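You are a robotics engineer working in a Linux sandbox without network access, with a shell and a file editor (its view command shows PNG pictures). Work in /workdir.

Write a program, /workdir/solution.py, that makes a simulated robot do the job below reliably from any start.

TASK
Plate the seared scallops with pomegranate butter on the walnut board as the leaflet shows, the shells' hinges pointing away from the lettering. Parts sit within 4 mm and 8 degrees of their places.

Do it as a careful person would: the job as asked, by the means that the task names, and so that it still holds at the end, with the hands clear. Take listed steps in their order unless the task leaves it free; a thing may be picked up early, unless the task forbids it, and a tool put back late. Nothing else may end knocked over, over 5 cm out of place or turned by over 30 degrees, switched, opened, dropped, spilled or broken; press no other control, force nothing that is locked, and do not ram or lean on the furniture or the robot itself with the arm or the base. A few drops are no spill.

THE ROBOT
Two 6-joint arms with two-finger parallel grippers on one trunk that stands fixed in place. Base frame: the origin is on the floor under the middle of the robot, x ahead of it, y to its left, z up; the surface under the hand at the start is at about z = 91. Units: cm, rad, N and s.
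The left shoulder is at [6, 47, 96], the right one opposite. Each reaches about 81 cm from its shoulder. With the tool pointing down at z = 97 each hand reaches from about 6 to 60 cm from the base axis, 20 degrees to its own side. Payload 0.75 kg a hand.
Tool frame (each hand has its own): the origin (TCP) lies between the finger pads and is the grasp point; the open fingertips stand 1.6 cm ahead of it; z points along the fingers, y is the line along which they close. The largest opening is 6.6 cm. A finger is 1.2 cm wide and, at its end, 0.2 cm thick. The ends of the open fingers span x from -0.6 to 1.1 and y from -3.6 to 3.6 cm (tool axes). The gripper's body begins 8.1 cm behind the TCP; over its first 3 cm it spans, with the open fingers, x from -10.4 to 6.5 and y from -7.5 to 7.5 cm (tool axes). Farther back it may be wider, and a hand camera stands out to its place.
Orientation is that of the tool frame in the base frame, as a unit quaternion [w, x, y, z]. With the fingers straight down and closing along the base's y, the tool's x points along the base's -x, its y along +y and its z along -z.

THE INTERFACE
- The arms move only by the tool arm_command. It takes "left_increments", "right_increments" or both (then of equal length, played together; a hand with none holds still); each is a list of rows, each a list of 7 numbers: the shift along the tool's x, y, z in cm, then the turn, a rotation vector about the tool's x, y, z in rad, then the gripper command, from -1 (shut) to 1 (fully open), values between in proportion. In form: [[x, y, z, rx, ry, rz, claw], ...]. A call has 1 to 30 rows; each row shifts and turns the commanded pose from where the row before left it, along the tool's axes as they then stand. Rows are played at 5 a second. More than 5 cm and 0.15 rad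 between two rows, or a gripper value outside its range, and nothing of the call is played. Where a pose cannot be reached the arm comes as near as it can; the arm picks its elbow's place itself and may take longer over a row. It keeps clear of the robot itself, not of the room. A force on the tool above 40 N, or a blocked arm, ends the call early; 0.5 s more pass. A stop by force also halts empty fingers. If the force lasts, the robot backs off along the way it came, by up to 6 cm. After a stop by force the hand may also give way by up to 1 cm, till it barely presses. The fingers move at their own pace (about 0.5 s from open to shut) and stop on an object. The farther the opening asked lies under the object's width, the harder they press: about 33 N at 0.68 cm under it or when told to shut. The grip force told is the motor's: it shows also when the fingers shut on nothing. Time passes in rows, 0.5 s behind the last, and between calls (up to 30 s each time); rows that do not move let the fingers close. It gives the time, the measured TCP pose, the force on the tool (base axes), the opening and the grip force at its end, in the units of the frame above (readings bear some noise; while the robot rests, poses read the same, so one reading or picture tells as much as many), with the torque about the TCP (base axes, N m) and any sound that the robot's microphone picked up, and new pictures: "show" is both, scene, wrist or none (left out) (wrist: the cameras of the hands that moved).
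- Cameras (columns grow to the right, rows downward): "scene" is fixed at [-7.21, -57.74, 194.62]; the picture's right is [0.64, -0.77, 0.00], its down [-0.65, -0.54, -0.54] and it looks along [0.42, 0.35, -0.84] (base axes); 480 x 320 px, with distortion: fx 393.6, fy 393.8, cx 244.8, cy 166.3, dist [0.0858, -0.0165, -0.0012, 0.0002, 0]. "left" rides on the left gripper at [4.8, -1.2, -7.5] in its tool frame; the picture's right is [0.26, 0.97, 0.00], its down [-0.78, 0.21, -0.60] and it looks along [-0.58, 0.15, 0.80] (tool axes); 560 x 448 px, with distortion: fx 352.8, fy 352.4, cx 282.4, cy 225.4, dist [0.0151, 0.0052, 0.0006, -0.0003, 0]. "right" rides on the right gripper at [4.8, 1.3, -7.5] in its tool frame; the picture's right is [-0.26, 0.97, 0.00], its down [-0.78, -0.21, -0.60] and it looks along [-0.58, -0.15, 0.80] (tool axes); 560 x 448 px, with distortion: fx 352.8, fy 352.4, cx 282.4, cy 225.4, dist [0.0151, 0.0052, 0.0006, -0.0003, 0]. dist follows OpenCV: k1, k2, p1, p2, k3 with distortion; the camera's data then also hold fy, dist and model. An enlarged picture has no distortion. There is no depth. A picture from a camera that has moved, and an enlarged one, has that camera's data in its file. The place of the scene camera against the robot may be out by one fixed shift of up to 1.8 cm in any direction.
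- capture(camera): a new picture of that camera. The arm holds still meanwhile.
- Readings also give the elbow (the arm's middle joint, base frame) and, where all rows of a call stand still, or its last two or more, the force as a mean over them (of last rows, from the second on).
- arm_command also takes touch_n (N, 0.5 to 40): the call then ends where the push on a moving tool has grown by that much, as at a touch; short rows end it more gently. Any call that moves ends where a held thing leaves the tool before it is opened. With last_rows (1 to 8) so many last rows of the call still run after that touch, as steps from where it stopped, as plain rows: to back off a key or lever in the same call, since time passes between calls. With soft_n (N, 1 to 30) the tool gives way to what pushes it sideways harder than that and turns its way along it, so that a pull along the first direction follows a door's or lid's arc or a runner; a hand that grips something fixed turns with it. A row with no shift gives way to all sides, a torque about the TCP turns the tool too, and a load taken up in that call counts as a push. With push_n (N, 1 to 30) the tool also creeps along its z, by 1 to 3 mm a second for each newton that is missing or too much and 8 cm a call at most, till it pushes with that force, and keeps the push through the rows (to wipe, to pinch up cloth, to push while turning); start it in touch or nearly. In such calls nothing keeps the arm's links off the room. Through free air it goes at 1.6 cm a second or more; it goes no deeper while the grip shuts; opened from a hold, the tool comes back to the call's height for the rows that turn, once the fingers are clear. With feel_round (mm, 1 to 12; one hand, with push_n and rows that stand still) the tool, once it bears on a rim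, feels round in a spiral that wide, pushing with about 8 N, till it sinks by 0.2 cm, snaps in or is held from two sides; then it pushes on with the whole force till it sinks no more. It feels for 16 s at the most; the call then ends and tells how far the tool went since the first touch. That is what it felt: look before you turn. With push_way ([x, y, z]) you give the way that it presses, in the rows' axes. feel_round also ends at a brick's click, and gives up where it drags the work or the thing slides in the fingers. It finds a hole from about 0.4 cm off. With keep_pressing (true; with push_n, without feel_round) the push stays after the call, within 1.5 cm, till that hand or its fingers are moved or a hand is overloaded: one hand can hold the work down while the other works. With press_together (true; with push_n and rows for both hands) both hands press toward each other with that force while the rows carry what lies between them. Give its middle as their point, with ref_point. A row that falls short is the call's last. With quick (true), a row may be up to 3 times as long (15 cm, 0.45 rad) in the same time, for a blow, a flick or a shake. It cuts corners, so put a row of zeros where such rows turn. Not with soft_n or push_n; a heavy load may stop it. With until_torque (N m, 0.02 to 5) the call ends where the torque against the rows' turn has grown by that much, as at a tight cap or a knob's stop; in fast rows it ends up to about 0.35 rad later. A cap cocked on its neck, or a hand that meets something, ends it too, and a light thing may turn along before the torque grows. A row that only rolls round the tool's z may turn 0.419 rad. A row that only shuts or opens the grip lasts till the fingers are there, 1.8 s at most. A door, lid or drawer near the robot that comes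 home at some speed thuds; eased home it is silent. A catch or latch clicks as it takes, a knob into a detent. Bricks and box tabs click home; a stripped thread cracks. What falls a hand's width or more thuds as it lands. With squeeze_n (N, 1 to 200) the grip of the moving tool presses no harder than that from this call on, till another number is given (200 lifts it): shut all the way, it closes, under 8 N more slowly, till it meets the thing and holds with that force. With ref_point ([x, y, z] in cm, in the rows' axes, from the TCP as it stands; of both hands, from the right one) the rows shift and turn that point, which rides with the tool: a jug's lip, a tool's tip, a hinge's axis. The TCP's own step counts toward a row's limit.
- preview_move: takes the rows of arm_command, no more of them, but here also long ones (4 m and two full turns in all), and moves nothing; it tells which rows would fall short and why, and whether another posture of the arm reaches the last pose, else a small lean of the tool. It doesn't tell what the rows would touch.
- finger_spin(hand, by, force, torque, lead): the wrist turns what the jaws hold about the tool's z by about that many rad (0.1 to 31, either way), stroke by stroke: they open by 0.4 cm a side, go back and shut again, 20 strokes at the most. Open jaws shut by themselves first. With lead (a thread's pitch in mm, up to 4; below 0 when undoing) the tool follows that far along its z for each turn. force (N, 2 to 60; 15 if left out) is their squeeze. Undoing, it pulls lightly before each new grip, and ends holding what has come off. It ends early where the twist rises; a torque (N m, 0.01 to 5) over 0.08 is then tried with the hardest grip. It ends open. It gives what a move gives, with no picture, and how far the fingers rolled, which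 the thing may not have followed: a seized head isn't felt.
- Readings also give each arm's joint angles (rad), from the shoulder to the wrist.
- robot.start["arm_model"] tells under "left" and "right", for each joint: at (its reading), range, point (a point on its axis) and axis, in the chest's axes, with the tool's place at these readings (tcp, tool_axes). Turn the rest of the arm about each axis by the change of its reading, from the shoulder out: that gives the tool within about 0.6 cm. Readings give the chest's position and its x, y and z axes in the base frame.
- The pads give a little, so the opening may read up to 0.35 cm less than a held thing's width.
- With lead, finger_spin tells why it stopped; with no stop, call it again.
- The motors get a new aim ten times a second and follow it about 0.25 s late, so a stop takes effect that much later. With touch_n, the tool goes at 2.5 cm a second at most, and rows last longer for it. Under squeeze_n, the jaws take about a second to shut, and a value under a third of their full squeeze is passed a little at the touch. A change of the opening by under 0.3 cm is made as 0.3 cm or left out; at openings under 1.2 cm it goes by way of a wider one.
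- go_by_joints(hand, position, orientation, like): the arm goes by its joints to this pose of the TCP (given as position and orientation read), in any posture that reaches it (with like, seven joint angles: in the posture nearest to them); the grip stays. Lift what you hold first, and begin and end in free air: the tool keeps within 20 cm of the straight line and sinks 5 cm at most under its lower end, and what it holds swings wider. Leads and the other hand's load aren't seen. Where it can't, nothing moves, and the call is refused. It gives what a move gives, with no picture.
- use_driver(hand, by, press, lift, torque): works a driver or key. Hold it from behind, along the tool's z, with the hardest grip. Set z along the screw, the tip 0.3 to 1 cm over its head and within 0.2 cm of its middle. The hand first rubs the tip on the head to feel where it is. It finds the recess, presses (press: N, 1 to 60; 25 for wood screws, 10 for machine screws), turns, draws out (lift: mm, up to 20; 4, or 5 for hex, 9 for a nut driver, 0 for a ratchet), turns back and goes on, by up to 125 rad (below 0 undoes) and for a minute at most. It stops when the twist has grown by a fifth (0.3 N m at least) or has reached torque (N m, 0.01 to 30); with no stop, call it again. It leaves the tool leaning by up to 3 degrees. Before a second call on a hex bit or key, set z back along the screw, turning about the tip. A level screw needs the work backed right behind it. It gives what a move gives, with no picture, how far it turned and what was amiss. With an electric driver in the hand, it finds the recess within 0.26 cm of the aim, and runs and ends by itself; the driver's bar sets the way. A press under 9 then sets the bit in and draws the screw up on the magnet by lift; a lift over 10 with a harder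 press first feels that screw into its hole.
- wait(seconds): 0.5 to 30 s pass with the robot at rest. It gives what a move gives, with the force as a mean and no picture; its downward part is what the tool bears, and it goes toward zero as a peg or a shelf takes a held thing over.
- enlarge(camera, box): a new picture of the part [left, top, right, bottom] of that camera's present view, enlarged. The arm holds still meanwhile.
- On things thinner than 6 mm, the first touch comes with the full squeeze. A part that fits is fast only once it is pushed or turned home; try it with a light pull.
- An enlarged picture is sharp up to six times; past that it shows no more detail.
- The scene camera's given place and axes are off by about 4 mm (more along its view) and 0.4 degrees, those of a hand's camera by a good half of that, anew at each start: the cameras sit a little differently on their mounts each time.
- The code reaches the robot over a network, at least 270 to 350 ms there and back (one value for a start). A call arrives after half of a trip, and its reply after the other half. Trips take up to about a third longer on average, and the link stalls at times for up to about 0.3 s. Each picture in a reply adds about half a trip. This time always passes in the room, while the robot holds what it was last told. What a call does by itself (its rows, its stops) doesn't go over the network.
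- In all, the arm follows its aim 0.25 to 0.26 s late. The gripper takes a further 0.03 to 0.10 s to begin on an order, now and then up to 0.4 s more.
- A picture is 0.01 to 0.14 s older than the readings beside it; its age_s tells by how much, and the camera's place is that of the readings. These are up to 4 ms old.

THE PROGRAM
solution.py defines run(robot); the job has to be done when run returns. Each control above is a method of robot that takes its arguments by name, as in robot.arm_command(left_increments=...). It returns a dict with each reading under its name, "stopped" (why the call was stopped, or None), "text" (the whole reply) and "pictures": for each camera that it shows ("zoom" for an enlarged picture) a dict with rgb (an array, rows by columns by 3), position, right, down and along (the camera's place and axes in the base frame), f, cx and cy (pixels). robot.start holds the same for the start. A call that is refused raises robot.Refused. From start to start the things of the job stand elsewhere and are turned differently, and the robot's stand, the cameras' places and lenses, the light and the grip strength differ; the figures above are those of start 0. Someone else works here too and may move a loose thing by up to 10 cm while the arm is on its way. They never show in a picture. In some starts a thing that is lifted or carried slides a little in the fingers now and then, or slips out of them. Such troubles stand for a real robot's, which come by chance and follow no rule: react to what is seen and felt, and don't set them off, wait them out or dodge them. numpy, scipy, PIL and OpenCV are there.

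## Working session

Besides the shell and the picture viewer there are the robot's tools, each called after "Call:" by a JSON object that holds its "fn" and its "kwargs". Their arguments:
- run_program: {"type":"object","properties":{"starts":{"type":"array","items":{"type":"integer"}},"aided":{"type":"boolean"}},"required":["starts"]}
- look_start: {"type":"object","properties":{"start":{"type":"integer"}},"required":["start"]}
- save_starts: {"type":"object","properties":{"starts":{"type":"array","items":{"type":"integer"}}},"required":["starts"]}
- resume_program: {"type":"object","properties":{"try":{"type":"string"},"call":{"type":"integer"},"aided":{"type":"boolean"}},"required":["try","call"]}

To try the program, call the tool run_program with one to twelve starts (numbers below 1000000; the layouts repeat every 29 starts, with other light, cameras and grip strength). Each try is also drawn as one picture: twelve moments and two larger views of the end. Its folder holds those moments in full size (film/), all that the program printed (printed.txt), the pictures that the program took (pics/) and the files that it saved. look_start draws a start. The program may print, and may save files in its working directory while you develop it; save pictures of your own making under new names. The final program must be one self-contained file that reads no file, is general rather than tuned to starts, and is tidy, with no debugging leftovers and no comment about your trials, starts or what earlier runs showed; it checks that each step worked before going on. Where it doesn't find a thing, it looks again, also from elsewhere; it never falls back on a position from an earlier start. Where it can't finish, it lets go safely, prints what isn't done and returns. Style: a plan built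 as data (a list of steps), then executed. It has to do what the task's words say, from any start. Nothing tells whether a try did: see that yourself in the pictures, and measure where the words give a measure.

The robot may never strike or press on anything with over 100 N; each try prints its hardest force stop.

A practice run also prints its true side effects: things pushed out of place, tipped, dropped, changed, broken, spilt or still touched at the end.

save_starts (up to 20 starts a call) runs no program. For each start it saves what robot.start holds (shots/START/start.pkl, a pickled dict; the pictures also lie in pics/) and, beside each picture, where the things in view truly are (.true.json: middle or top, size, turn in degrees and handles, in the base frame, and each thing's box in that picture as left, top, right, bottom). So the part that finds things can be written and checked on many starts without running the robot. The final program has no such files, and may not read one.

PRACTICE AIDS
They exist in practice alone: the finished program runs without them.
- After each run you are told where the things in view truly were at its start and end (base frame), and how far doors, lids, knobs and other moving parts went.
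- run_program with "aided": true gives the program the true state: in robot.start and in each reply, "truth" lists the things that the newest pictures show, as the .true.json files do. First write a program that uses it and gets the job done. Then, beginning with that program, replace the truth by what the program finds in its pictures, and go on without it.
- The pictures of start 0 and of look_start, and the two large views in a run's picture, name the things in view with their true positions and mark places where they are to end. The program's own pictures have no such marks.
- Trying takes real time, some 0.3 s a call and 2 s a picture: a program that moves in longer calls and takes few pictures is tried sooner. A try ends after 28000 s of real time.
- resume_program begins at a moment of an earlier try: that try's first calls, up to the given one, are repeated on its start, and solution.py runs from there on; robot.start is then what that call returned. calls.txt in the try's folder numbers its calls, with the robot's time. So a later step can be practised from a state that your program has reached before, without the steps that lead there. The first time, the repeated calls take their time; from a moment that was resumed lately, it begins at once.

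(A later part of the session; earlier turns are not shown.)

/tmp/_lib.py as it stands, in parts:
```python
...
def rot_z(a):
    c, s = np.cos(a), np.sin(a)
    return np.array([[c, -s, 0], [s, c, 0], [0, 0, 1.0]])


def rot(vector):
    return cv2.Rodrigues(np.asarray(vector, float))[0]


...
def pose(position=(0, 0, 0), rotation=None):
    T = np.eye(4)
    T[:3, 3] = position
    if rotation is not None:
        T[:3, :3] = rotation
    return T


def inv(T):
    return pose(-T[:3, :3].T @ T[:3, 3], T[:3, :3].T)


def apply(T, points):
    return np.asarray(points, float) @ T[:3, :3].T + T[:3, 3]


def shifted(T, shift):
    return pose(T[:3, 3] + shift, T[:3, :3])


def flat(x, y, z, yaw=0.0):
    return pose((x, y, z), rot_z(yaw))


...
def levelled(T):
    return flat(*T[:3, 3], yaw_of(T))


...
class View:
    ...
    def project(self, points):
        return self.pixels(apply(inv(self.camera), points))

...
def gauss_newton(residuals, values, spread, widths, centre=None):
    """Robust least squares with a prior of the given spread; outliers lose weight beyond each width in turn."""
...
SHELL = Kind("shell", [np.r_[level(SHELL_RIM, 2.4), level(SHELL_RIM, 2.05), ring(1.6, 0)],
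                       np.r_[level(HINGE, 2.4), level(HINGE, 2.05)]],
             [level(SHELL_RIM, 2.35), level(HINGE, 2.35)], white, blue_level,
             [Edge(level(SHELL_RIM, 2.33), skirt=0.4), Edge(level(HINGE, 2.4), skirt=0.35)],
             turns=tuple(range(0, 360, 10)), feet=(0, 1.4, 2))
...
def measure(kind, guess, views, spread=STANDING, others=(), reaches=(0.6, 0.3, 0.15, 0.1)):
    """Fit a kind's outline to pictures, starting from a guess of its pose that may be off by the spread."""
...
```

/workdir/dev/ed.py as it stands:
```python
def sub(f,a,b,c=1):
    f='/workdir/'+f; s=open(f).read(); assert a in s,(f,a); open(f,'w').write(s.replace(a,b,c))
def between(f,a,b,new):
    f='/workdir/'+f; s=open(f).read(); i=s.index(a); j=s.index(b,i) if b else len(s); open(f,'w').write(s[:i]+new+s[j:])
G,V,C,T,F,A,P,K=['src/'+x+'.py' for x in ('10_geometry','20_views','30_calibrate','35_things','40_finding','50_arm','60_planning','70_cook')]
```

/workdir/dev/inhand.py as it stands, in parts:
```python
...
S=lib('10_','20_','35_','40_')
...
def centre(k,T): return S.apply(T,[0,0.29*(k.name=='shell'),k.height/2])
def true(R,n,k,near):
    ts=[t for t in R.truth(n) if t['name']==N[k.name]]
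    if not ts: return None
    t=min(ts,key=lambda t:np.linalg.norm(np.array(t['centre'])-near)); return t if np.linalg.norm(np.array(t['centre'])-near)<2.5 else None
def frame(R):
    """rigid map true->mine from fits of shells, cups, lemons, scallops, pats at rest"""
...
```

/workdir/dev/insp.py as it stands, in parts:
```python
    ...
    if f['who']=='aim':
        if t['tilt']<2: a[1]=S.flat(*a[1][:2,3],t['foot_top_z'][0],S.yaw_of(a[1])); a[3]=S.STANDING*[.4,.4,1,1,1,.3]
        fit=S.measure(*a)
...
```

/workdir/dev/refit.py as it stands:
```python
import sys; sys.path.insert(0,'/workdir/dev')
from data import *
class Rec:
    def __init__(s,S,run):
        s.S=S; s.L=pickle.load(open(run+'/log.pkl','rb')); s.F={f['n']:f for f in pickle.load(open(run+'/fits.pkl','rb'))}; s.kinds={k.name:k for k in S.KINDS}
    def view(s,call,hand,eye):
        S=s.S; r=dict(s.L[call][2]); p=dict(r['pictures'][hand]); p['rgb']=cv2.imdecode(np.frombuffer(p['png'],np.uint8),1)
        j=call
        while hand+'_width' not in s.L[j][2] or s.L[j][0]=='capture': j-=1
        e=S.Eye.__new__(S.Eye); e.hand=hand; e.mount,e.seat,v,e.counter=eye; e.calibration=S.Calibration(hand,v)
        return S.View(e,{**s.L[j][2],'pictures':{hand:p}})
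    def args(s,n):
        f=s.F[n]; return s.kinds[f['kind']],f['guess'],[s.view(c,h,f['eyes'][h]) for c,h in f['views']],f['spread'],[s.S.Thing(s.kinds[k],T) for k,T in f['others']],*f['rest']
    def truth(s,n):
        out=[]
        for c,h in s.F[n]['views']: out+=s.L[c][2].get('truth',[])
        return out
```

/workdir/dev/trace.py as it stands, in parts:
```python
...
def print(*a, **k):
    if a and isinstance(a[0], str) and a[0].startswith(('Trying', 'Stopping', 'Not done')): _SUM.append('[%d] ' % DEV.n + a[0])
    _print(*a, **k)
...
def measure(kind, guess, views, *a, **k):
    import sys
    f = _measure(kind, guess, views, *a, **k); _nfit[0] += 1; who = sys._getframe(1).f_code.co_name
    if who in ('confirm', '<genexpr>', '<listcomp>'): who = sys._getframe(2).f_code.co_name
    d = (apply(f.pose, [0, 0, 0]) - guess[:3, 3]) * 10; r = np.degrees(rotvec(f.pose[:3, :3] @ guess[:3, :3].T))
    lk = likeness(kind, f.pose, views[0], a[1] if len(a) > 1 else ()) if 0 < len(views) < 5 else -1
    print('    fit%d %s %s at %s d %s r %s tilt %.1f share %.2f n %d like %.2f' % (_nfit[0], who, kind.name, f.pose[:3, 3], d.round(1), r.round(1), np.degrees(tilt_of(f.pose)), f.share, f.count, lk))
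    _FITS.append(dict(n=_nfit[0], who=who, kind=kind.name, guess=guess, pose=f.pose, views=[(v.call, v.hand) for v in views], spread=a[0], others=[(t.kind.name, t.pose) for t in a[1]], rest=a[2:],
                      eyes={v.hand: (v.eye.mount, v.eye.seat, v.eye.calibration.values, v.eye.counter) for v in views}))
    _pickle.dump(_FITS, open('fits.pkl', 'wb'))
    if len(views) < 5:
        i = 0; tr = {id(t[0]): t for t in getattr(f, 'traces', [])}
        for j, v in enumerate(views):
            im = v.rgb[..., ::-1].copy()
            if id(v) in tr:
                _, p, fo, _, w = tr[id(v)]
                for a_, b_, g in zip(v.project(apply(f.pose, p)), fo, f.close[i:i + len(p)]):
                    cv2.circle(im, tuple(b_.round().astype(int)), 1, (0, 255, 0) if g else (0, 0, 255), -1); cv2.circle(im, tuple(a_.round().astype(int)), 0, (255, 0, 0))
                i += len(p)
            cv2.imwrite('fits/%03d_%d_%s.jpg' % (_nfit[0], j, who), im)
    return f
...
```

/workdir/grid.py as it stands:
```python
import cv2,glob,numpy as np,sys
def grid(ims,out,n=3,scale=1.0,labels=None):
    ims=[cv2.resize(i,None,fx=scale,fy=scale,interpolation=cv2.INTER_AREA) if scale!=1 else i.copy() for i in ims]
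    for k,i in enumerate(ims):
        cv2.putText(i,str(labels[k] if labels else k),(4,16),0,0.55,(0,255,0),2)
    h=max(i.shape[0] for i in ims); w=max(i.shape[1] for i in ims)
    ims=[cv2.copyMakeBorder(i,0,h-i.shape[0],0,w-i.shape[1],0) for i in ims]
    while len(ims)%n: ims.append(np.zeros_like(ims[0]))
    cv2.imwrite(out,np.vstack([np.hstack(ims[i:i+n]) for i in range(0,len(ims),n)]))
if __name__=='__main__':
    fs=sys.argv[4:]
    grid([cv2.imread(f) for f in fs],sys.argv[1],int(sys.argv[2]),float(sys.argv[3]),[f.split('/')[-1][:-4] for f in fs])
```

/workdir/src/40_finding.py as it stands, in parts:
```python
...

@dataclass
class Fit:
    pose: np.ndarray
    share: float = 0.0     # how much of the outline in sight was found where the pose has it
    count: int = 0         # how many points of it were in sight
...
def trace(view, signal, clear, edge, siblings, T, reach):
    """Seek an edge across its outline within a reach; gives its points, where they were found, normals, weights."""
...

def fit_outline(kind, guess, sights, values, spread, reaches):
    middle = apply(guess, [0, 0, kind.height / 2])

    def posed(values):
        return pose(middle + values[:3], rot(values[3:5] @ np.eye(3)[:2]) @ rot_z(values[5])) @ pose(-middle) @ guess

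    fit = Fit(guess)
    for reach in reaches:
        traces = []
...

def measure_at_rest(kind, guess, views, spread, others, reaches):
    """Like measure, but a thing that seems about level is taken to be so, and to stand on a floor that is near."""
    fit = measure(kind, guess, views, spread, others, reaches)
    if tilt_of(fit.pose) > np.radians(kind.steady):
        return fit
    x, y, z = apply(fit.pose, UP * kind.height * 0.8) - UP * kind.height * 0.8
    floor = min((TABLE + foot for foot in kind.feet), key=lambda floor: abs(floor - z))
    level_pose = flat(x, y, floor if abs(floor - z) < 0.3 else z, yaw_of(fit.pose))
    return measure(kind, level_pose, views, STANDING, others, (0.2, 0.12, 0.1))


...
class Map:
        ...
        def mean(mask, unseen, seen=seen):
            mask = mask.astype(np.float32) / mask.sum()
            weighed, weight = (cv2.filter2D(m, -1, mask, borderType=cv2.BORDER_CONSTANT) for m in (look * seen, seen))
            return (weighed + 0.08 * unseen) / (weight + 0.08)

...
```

```bash
cd /workdir/runs; python3 /workdir/grid.py /workdir/view/a.png 3 1 018_start1/fits/121_0* 018_start1/fits/148_* 018_start14/fits/104_0* 018_start14/fits/120_*; grep -n "fit12[0-4] \|fit14[1-9] " 018_start1/printed.txt | cut -c1-170; sed -n '/fit114 /,/fit123 /p' 018_start14/printed.txt | cut -c1-170
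```

```text
204:    fit120 inspect scallop at [42.65 16.84 93.44] d [-0.5 -0.5 -0.1] r [ 0. -0.  0.] tilt 0.0 share 0.81 n 73 like 0.77
212:    fit121 aim butter pat at [ 29.79 -18.13  91.02] d [4.4 0.8 0.1] r [-0.   0.1  0. ] tilt 0.1 share 0.81 n 77 like 0.86
215:    fit122 feel_for butter pat at [ 30.04 -17.91  94.76] d [ 1.3 -0.2  0.2] r [-0.2  0.3  0. ] tilt 5.1 share 0.98 n 46 like 0.81
216:    fit123 feel_for butter pat at [ 30.04 -17.91  94.75] d [ 1.3 -0.2  0.2] r [-0.4  0.3 -0. ] tilt 4.9 share 0.98 n 46 like 0.82
217:    fit124 feel_for butter pat at [42.66  8.15 97.29] d [-0.2 -0.4 -0. ] r [ 0.3 -0.3 -0. ] tilt 1.4 share 0.93 n 46 like 0.94
252:    fit141 aim jelly cup at [ 48.09 -17.04  90.91] d [ 2.8 -0.3 -0.7] r [-0.1  0.1 -0. ] tilt 0.1 share 0.91 n 113 like 0.63
255:    fit142 feel_for jelly cup at [ 47.93 -17.31 101.87] d [ 0.  -1.5  0.3] r [0.3 0.3 0. ] tilt 12.5 share 0.77 n 95 like 0.02
256:    fit143 feel_for jelly cup at [ 47.95 -17.32 101.87] d [ 0.2 -1.6  0.3] r [0.3 0.3 0. ] tilt 12.6 share 0.76 n 96 like 0.02
257:    fit144 feel_for jelly cup at [44.48  0.85 93.74] d [0.9 1.2 0.1] r [ 0.7 -0.8  0. ] tilt 2.5 share 0.69 n 97 like 0.00
258:    fit145 feel_for jelly cup at [44.39  0.47 94.02] d [ 0.  -2.6  2.8] r [-6.7  5.2 -0. ] tilt 7.1 share 0.40 n 92 like 0.00
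259:    fit146 aim board at [42.08 11.31 90.97] d [0. 0. 0.] r [0. 0. 0.] tilt 0.0 share 0.00 n 0 like 0.83
261:    fit147 inspect board at [42.1  11.31 90.96] d [ 0.1  0.  -0.1] r [0.  0.  0.2] tilt 0.0 share 0.61 n 174 like 0.90
262:    fit148 inspect jelly cup at [44.27  0.57 92.11] d [-1.7 -0.6 -4.7] r [-1.8  1.7 -0. ] tilt 1.4 share 0.86 n 236 like 0.91
266:    fit149 aim lemon half at [ 40.84 -13.31  90.93] d [ 1.6  0.5 -0.7] r [-0.1  0.4 -0. ] tilt 0.4 share 1.00 n 67 like 0.94
    fit114 aim jelly cup at [ 50.75 -12.15  90.96] d [ 0.6  0.3 -0.4] r [0.1 0.1 0. ] tilt 0.1 share 0.99 n 100 like 0.64
[424]   sink: miss before 0.2 at height 6.7; err [ 0.2  0.7 -2.7]
[425] fingers 0 -> 4.25 8.5
    fit115 feel_for jelly cup at [ 50.68 -12.13 101.52] d [ 0.2  0.7 -0.1] r [0.4 0.6 0. ] tilt 10.9 share 0.76 n 93 like 0.08
    fit116 feel_for jelly cup at [ 50.76 -12.18 101.5 ] d [ 1.   0.1 -0.3] r [0.5 0.5 0. ] tilt 11.0 share 0.76 n 95 like 0.08
    fit117 feel_for jelly cup at [51.95  4.99 93.53] d [-0.5 -0.6 -0.6] r [ 0.6 -0.6  0. ] tilt 1.8 share 0.15 n 88 like 0.00
    fit118 feel_for jelly cup at [51.5   4.57 92.89] d [-5.  -4.8 -7. ] r [-10.9  11.    0. ] tilt 14.5 share 0.40 n 88 like 0.00
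    fit119 aim board at [49.84 15.64 91.01] d [0. 0. 0.] r [0. 0. 0.] tilt 0.0 share 0.00 n 0 like 0.88
[440]   sink: miss before 0.8 at height 11.1; err [ 0.2  0.3 -0.3]
    fit120 inspect jelly cup at [51.85  4.63 90.97] d [ 0.5 -1.1 -1.7] r [-6.8  3.5  0. ] tilt 9.6 share 0.17 n 236 like 0.00
Trying again: the jelly cup is not where it was.
[448] find again jelly cup
    fit121 size_up jelly cup at [52.1   5.13 92.38] d [ 5.   3.3 -6.2] r [ 0.  -0.2 -0. ] tilt 0.2 share 1.00 n 354 like 0.77
    fit122 size_up jelly cup at [52.1   5.13 92.38] d [ 3.   1.3 -6.2] r [ 0.1 -0.2 -0. ] tilt 0.2 share 1.00 n 354 like 0.77
[460] sized up jelly cup [52.1  5.1 92.4] tilt 0.0 yaw -0.0
[460] carry lemon half right cost 2.9 last at [ 42.5 -12.6  94.5] span 55 h -53 t 38 -> at [47.3 -0.2 95.9] span 52 h 44 t 38
    fit123 aim lemon half at [ 42.79 -12.84  91.02] d [0.3 0.4 0.1] r [ 0. -0.  0.] tilt 0.0 share 1.00 n 40 like 0.82
```

View /workdir/view/a.png

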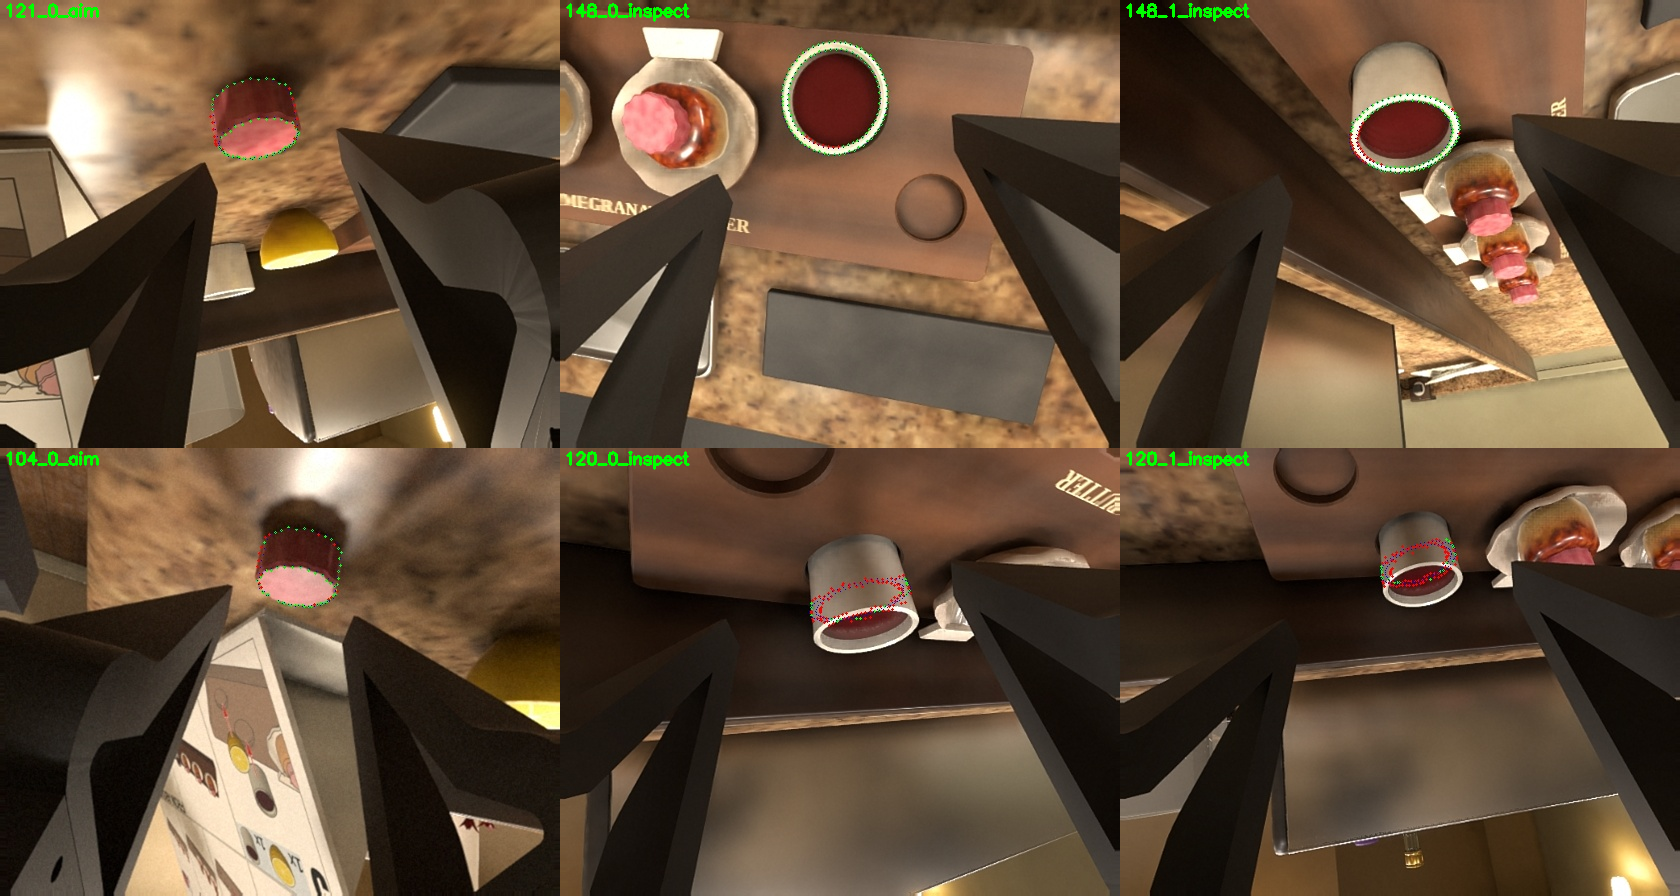

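```bash
cd /workdir/dev; python3 - <<'E'
from ed import *
between(F,"def fit_outline(","def measure_at_rest(",'''def fit_outline(kind, guess, sights, start, spread, reaches):
    """Besides the pose, each picture gets a shift of its own: its camera's place is unsure, and so is the thing's size."""
    middle = apply(guess, [0, 0, kind.height / 2])
    rays = [middle - view.camera[:3, 3] for view, _, _ in sights]
    slacks = [CAMERA_SLACK * np.eye(3) + SIZE_SLACK / kind.radius * np.outer(ray, ray) / np.linalg.norm(ray) for ray in rays]
    values = np.r_[start, np.zeros(3 * len(sights))]
    spread = np.r_[spread[:5], 1e-4 if kind.round else spread[5], np.ones(3 * len(sights))]

    def posed(values):
        T = pose(middle + values[:3], rot(values[3:5] @ np.eye(3)[:2]) @ rot_z(values[5])) @ pose(-middle) @ guess
        return T, [shifted(T, slack @ shift) for slack, shift in zip(slacks, values[6:].reshape(-1, 3))]

    fit = Fit(guess)
    for reach in reaches:
        traces = []
        for i, ((view, signal, clear), T) in enumerate(zip(sights, posed(values)[1])):
            found = [trace(view, signal, clear, edge, [e for e in kind.edges if e is not edge and kind is SHELL], T, reach)
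                     for edge in kind.edges]
            if any(found):
                traces.append((i, view, *map(np.concatenate, zip(*filter(None, found)))))
        if not traces:
            return Fit(guess)
        weights = np.concatenate([t[-1] for t in traces])

        def gaps(values):
            poses = posed(values)[1]
            return np.concatenate([((view.project(apply(poses[i], points)) - found) * normals).sum(1)
                                   for i, view, points, found, normals, _ in traces])

        width = max(1.0, 12 * reach)
        values = gauss_newton(lambda v: 0.5 * gaps(v) * weights, values, spread, [width / 2, width / 3, width / 4])[0]
        close = (weights > 0.05) & (np.abs(gaps(values)) * weights.clip(0.4) < 1.3)
        fit = Fit(posed(values)[0], close.mean(), len(close))
        fit.traces, fit.close = traces, close
    return fit


''')
sub(F,"\n\n@dataclass\nclass Fit:","CAMERA_SLACK, SIZE_SLACK = 0.06, 0.03\n\n\n@dataclass\nclass Fit:")
sub('dev/trace.py',"tr = {id(t[0]): t for","tr = {id(t[1]): t[1:] for")
sub('dev/insp.py',"a[3]=S.STANDING*[.4,.4,1,1,1,.3]","a[3]=np.array([.1,.1,.1,.01,.01,.1])")
E
sed -n 1,12p ../src/40_finding.py; time python3 insp.py "shell,butter pat,jelly cup,lemon half,scallop" ../runs/018_start1 ../runs/018_start14 ../runs/018_start12
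```

```text
# ---------------------------------------------------------------- finding and measuring

STANDING = np.array([1.0, 1.0, 0.002, 0.001, 0.001, 0.3])
LOOSE = np.array([1.0, 1.0, 0.5, 0.3, 0.3, 0.3])
CAMERA_SLACK, SIZE_SLACK = 0.06, 0.03


@dataclass
class Fit:
    pose: np.ndarray
018_start1 8 survey scallop old [ 0.5 -0.5 -0.1] new [ 0.3 -1.7 -0. ] tilt 0 0.0 share 0.75
018_start1 11 survey butter pat old [ 0.9 -1.3 -1.3] new [ 0.8 -1.6 -0. ] tilt 0 0.0 share 0.92
018_start1 12 survey jelly cup old [-1.9 -0.   0.2] new [-1.8 -0.1  0.5] tilt 0 0.0 share 0.82
018_start1 121 aim butter pat old [4.9 0.9 0.2] new [1.7 0.1 1.4] tilt 0 0.2 share 0.78
018_start1 148 inspect jelly cup old [-0.1 -1.7 -2.4] new [-0.4 -2.4  0.5] tilt 0 0.0 share 0.99
18_start14 120 inspect jelly cup old [ -0.6  -2.4 -14.1] new [  1.7  -0.8 -13.3] tilt 0 4.9 share 0.22
18_start12 121 inspect jelly cup old [-0.3 -1.2 -0.2] new [-0.8 -1.7  0.5] tilt 0 0.0 share 1.00
('butter pat', 'aim') 13 old mean [0.77 0.1  0.22] rms [1.61 0.52 0.6 ] new mean [0.41 0.1  0.23] rms [0.75 0.46 0.47] share 0.76 min 0.67 away 0.31
('butter pat', 'inspect') 22 old mean [-0.11 -0.1   0.65] rms [0.41 0.31 0.81] new mean [-0.16 -0.12  0.  ] rms [0.39 0.33 0.  ] share 0.85 min 0.79 away -0.05
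('butter pat', 'survey') 9 old mean [ 0.32 -0.15 -0.06] rms [0.48 0.51 0.45] new mean [ 0.32 -0.22 -0.07] rms [0.42 0.62 0.15] share 0.95 min 0.91 away 0.17
('jelly cup', 'aim') 3 old mean [ 0.33 -0.15 -0.21] rms [0.52 0.32 0.3 ] new mean [-0.3   0.14  0.29] rms [0.39 0.37 0.34] share 0.94 min 0.88 away -0.42
('jelly cup', 'inspect') 6 old mean [-0.1  -0.99 -2.84] rms [0.45 1.31 5.83] new mean [-0.05 -0.76 -1.81] rms [0.83 1.27 5.47] share 0.86 min 0.22 away -0.65
('jelly cup', 'size_up') 2 old mean [0.13 0.09 0.27] rms [0.13 0.09 0.27] new mean [-0.16 -0.09  0.5 ] rms [0.16 0.09 0.5 ] share 1.00 min 1.00 away -0.18
('jelly cup', 'survey') 3 old mean [-0.86  0.01  0.29] rms [1.18 0.06 0.32] new mean [-0.84 -0.02  0.5 ] rms [1.08 0.11 0.5 ] share 0.88 min 0.82 away -0.54
('lemon half', 'aim') 3 old mean [ 0.76  0.31 -0.05] rms [1.01 0.54 0.46] new mean [0.68 0.14 0.03] rms [0.76 0.47 0.11] share 1.00 min 0.99 away 0.50
('lemon half', 'inspect') 6 old mean [-0.13 -0.09  0.76] rms [0.27 0.4  1.19] new mean [ 0.13 -0.17  0.  ] rms [0.37 0.44 0.  ] share 0.97 min 0.93 away 0.06
('lemon half', 'survey') 3 old mean [ 0.46 -0.12  0.05] rms [0.76 0.47 0.06] new mean [ 0.32 -0.05  0.  ] rms [0.58 0.43 0.  ] share 0.99 min 0.98 away 0.26
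('scallop', 'aim') 25 old mean [ 0.21  0.05 -0.25] rms [0.92 0.7  0.48] new mean [ 0.01  0.14 -0.13] rms [0.38 0.39 0.53] share 0.80 min 0.59 away -0.10
('scallop', 'inspect') 33 old mean [-0.03  0.08 -0.47] rms [0.47 0.37 0.64] new mean [-0.12  0.17 -0.  ] rms [0.38 0.41 0.  ] share 0.81 min 0.69 away -0.16
('scallop', 'size_up') 2 old mean [-0.28 -0.22 -0.07] rms [0.28 0.22 0.07] new mean [-0.57 -0.01  0.  ] rms [0.57 0.01 0.  ] share 0.85 min 0.85 away 0.04
('scallop', 'survey') 9 old mean [ 0.12 -0.17 -0.08] rms [0.34 0.27 0.08] new mean [ 0.1  -0.35 -0.  ] rms [0.36 0.62 0.  ] share 0.84 min 0.74 away -0.26
('shell', 'aim') 25 old mean [0.21 0.04 0.38] rms [0.52 0.53 0.47] new mean [0.22 0.04 0.23] rms [0.4  0.5  0.29] share 0.90 min 0.68 away 0.26
('shell', 'inspect') 42 old mean [-0.15  0.08  0.98] rms [0.37 0.37 0.99] new mean [0.01 0.02 0.  ] rms [0.38 0.35 0.  ] share 0.98 min 0.92 away 0.09
('shell', 'size_up') 4 old mean [ 0.11 -0.28  0.77] rms [0.28 0.46 0.77] new mean [ 0.18 -0.38  0.  ] rms [0.33 0.61 0.  ] share 0.93 min 0.91 away 0.21
('shell', 'survey') 9 old mean [0.33 0.04 0.24] rms [0.48 0.37 0.25] new mean [0.35 0.07 0.  ] rms [0.48 0.38 0.  ] share 0.98 min 0.89 away 0.20
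real	0m30.355s
user	0m33.062s
sys	0m0.437s
```

```bash
cd /workdir/dev; cat > insp2.py <<'E'
from inhand import *
import collections
E=collections.defaultdict(list); CL=(0.45, 0.25, 0.15, 0.1)
for run in sys.argv[1:]:
  R=Rec(S,run); M=frame(R); B=None
  for n,f in sorted(R.F.items()):
    if f['kind']=='board' and f['who']=='survey': B0=S.levelled(f['pose']); B0[2,3]=91
    if f['who']!='inspect': continue
    a=list(R.args(n))
    if f['kind']=='board':
        fit=S.measure(a[0],B0,a[2],np.array([.05,.05,.001,.001,.001,.002]),a[4],CL); B=fit.pose; cams=[]
        for v in a[2]:
            s=S.measure(a[0],B,[v],np.array([.15,.15,.15,.004,.004,.004]),a[4],CL); cams.append(B@S.inv(s.pose)@v.camera)
            if np.linalg.norm(cams[-1][:3,3]-v.camera[:3,3])>.2: print('   ',n,v.hand,((cams[-1]-v.camera)[:3,3]*10).round(1),'share %.2f n %d'%(s.share,s.count))
        tb=true(R,n,a[0],centre(a[0],B)); continue
    k=R.kinds[f['kind']]; t=true(R,n,k,centre(k,f['pose']))
    if t is None or B is None or tb is None: continue
    a[1][2,3]=t['foot_top_z'][0]
    f0=S.measure_at_rest(*a)
    for v,c in zip(a[2],cams): v.camera=c
    f1=S.measure_at_rest(*a)
    tr=S.apply(B0,S.apply(S.inv(S.flat(*tb['centre'][:2],91,np.radians(tb['yaw']))),t['centre']))
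    tr=M(t['centre'])
    e0=(centre(k,f0.pose)-tr)[:2]*10; e1=(S.apply(B0@S.inv(B),centre(k,f1.pose))-tr)[:2]*10
    E[k.name].append(np.r_[e0,e1])
    if max(np.linalg.norm(e0),np.linalg.norm(e1))>1.2: print(run[-10:],n,k.name,e0.round(1),e1.round(1),'%.2f %.2f'%(f0.share,f1.share))
for key,v in sorted(E.items()):
    v=np.array(v); print(key,len(v),'mean',v.mean(0),'rms',np.sqrt((v**2).mean(0)))
E
time python3 insp2.py ../runs/018_start1 ../runs/018_start14 ../runs/018_start12
```

```text
    147 right [-0.6  0.5  2.5] share 0.79 n 135
    147 right [0.2 0.  2.5] share 0.89 n 46
018_start1 148 jelly cup [-0.4 -2.4] [-0.4 -1.2] 0.99 0.99
    155 right [-0.6  0.3  2.1] share 0.82 n 57
018_start1 158 butter pat [ 0.2 -0.3] [ 0.4 -1.1] 0.81 0.81
    161 left [ 2.4  1.1 -1.8] share 0.95 n 41
18_start14 120 jelly cup [-0.1 -0. ] [-3.5 -1.4] 1.00 0.22
18_start14 142 scallop [-0.7 -0.3] [-1.3 -0.6] 0.85 0.85
18_start12 121 jelly cup [-0.8 -1.7] [-0.6 -1.4] 1.00 1.00
butter pat 22 mean [-0.16 -0.12 -0.2  -0.14] rms [0.39 0.33 0.54 0.49]
jelly cup 6 mean [-0.35 -0.62 -0.96 -0.5 ] rms [0.46 1.22 1.49 0.98]
lemon half 6 mean [ 0.13 -0.17 -0.27 -0.15] rms [0.37 0.44 0.35 0.31]
scallop 33 mean [-0.12  0.17 -0.1   0.09] rms [0.38 0.41 0.38 0.43]
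shell 42 mean [ 0.01  0.02  0.02 -0.09] rms [0.38 0.35 0.31 0.45]
real	0m17.360s
user	0m17.509s
sys	0m0.518s
```

```bash
cd /workdir; sed -n '/fit40 /,/fit51 /p' runs/018_start14/printed.txt | cut -c1-220; grep -n "find again\|Trying" runs/018_start*/printed.txt runs/017*/printed.txt | cut -c1-200; sed -n 166,174p runs/018_start14/calls.txt | cut -c1-260
```

```text
    fit40 inspect shell at [50.46 12.44 92.5 ] d [-0.  -0.1  1.5] r [ 0.3  0.5 -0.2] tilt 0.5 share 0.94 n 226 like 0.98
[158] seen shell 3 shell [0.2 0.6 0.9] tilt 0.0 yaw 0.1
  TRUE shell 3 shell off mm [0.6 0.9] foot/top [1.4 3.8] yaw 1.0 tilt 0
[158] carry scallop left cost 0.7 last at [34.1 31.  94.4] span 33 h -27 t 12 -> at [50.6 29.9 96.5] span 48 h 0 t 12
    fit41 aim scallop at [34.14 31.05 91.4 ] d [0.8 0.4 0.1] r [0. 0. 0.] tilt 0.0 share 0.80 n 49 like 0.89
[167]   sink: miss before 0.0 at height 6.7; err [ 0.1 -0.3 -0.5]
[168] fingers 0 -> 3.7 3.4
   [call 169] stopped in row 6 (left hand): the held thing left the tool; the commanded pose is now the measured one []
Trying again: the left arm was stopped: stopped in row 6 (left hand): the held thing left the tool; the commanded pose is now the measured one.
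[171] find again scallop
    fit42 size_up scallop at [34.34 31.05 91.4 ] d [ 1.4 -1.5 -0. ] r [-3.  -4.7  0. ] tilt 5.6 share 0.83 n 161 like 0.85
    fit43 size_up scallop at [34.34 31.05 91.4 ] d [ 1.4 -1.5 -0. ] r [-3.  -4.7  0. ] tilt 5.6 share 0.83 n 161 like 0.85
[183] sized up scallop [34.2 31.2 91.4] tilt 0.0 yaw 0.0
[183] carry scallop left cost 0.7 last at [35.4 23.9 94.4] span 37 h -36 t 12 -> at [50.6 29.9 96.5] span 48 h 0 t 12
    fit44 aim scallop at [35.29 23.93 91.41] d [-0.2 -0.1  0.1] r [ 0.1 -0.1  0. ] tilt 0.1 share 0.69 n 49 like 0.89
[192]   sink: miss before 0.7 at height 6.0; err [-0.2 -0.6 -0.5]
[193] fingers 0 -> 3.67 3.6
    fit45 feel_for scallop at [35.78 23.66 95.2 ] d [ 2.9 -1.   0.9] r [ 0.2 -0.4  0. ] tilt 5.7 share 0.32 n 25 like 0.75
    fit46 feel_for scallop at [35.21 23.61 95.98] d [-2.7 -1.6  8.7] r [-0.2 32.6 -0. ] tilt 28.5 share 0.56 n 32 like 0.39
    fit47 feel_for scallop at [50.25 29.91 94.65] d [-3.1 -1.1 -1.5] r [ 0.1  0.3 -0. ] tilt 1.0 share 0.47 n 30 like 0.96
    fit48 feel_for scallop at [50.57 30.09 94.33] d [ 0.1  0.8 -4.7] r [6.6 4.3 0. ] tilt 6.8 share 0.82 n 28 like 0.96
    fit49 aim shell at [50.64 29.97 92.44] d [0.8 0.1 0.3] r [-0.   0.1  0.3] tilt 0.1 share 0.97 n 75 like 0.68
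    fit50 feel_for scallop at [50.59 30.   94.83] d [1.5 0.5 0.2] r [-0.2 -0.3 -0. ] tilt 1.6 share 0.70 n 27 like 0.95
    fit51 feel_for scallop at [50.45 29.94 95.01] d [ 0.1 -0.1  2. ] r [-1.5 -6.6 -0. ] tilt 8.0 share 0.80 n 35 like 0.94
runs/018_start14/printed.txt:68:Trying again: the left arm was stopped: stopped in row 6 (left hand): the held thing left the tool; the commanded pose is now the measured one.
runs/018_start14/printed.txt:69:[171] find again scallop
runs/018_start14/printed.txt:218:Trying again: the jelly cup is not where it was.
runs/018_start14/printed.txt:219:[448] find again jelly cup
runs/018_start14/printed.txt:277:[169] Trying again: the left arm was stopped: stopped in row 6 (left hand): the held thing left the tool; the commanded pose is now the measured one.
runs/018_start14/printed.txt:278:[446] Trying again: the jelly cup is not where it was.
runs/017_start8/printed.txt:133:[318] find again butter pat
166 418.8 s arm_command
167 420.7 s arm_command
168 423.1 s arm_command
169 425.9 s arm_command
170 427.6 s arm_command
171 429.8 s arm_command
172 433.4 s arm_command
173 433.7 s capture
174 436.8 s arm_command
```

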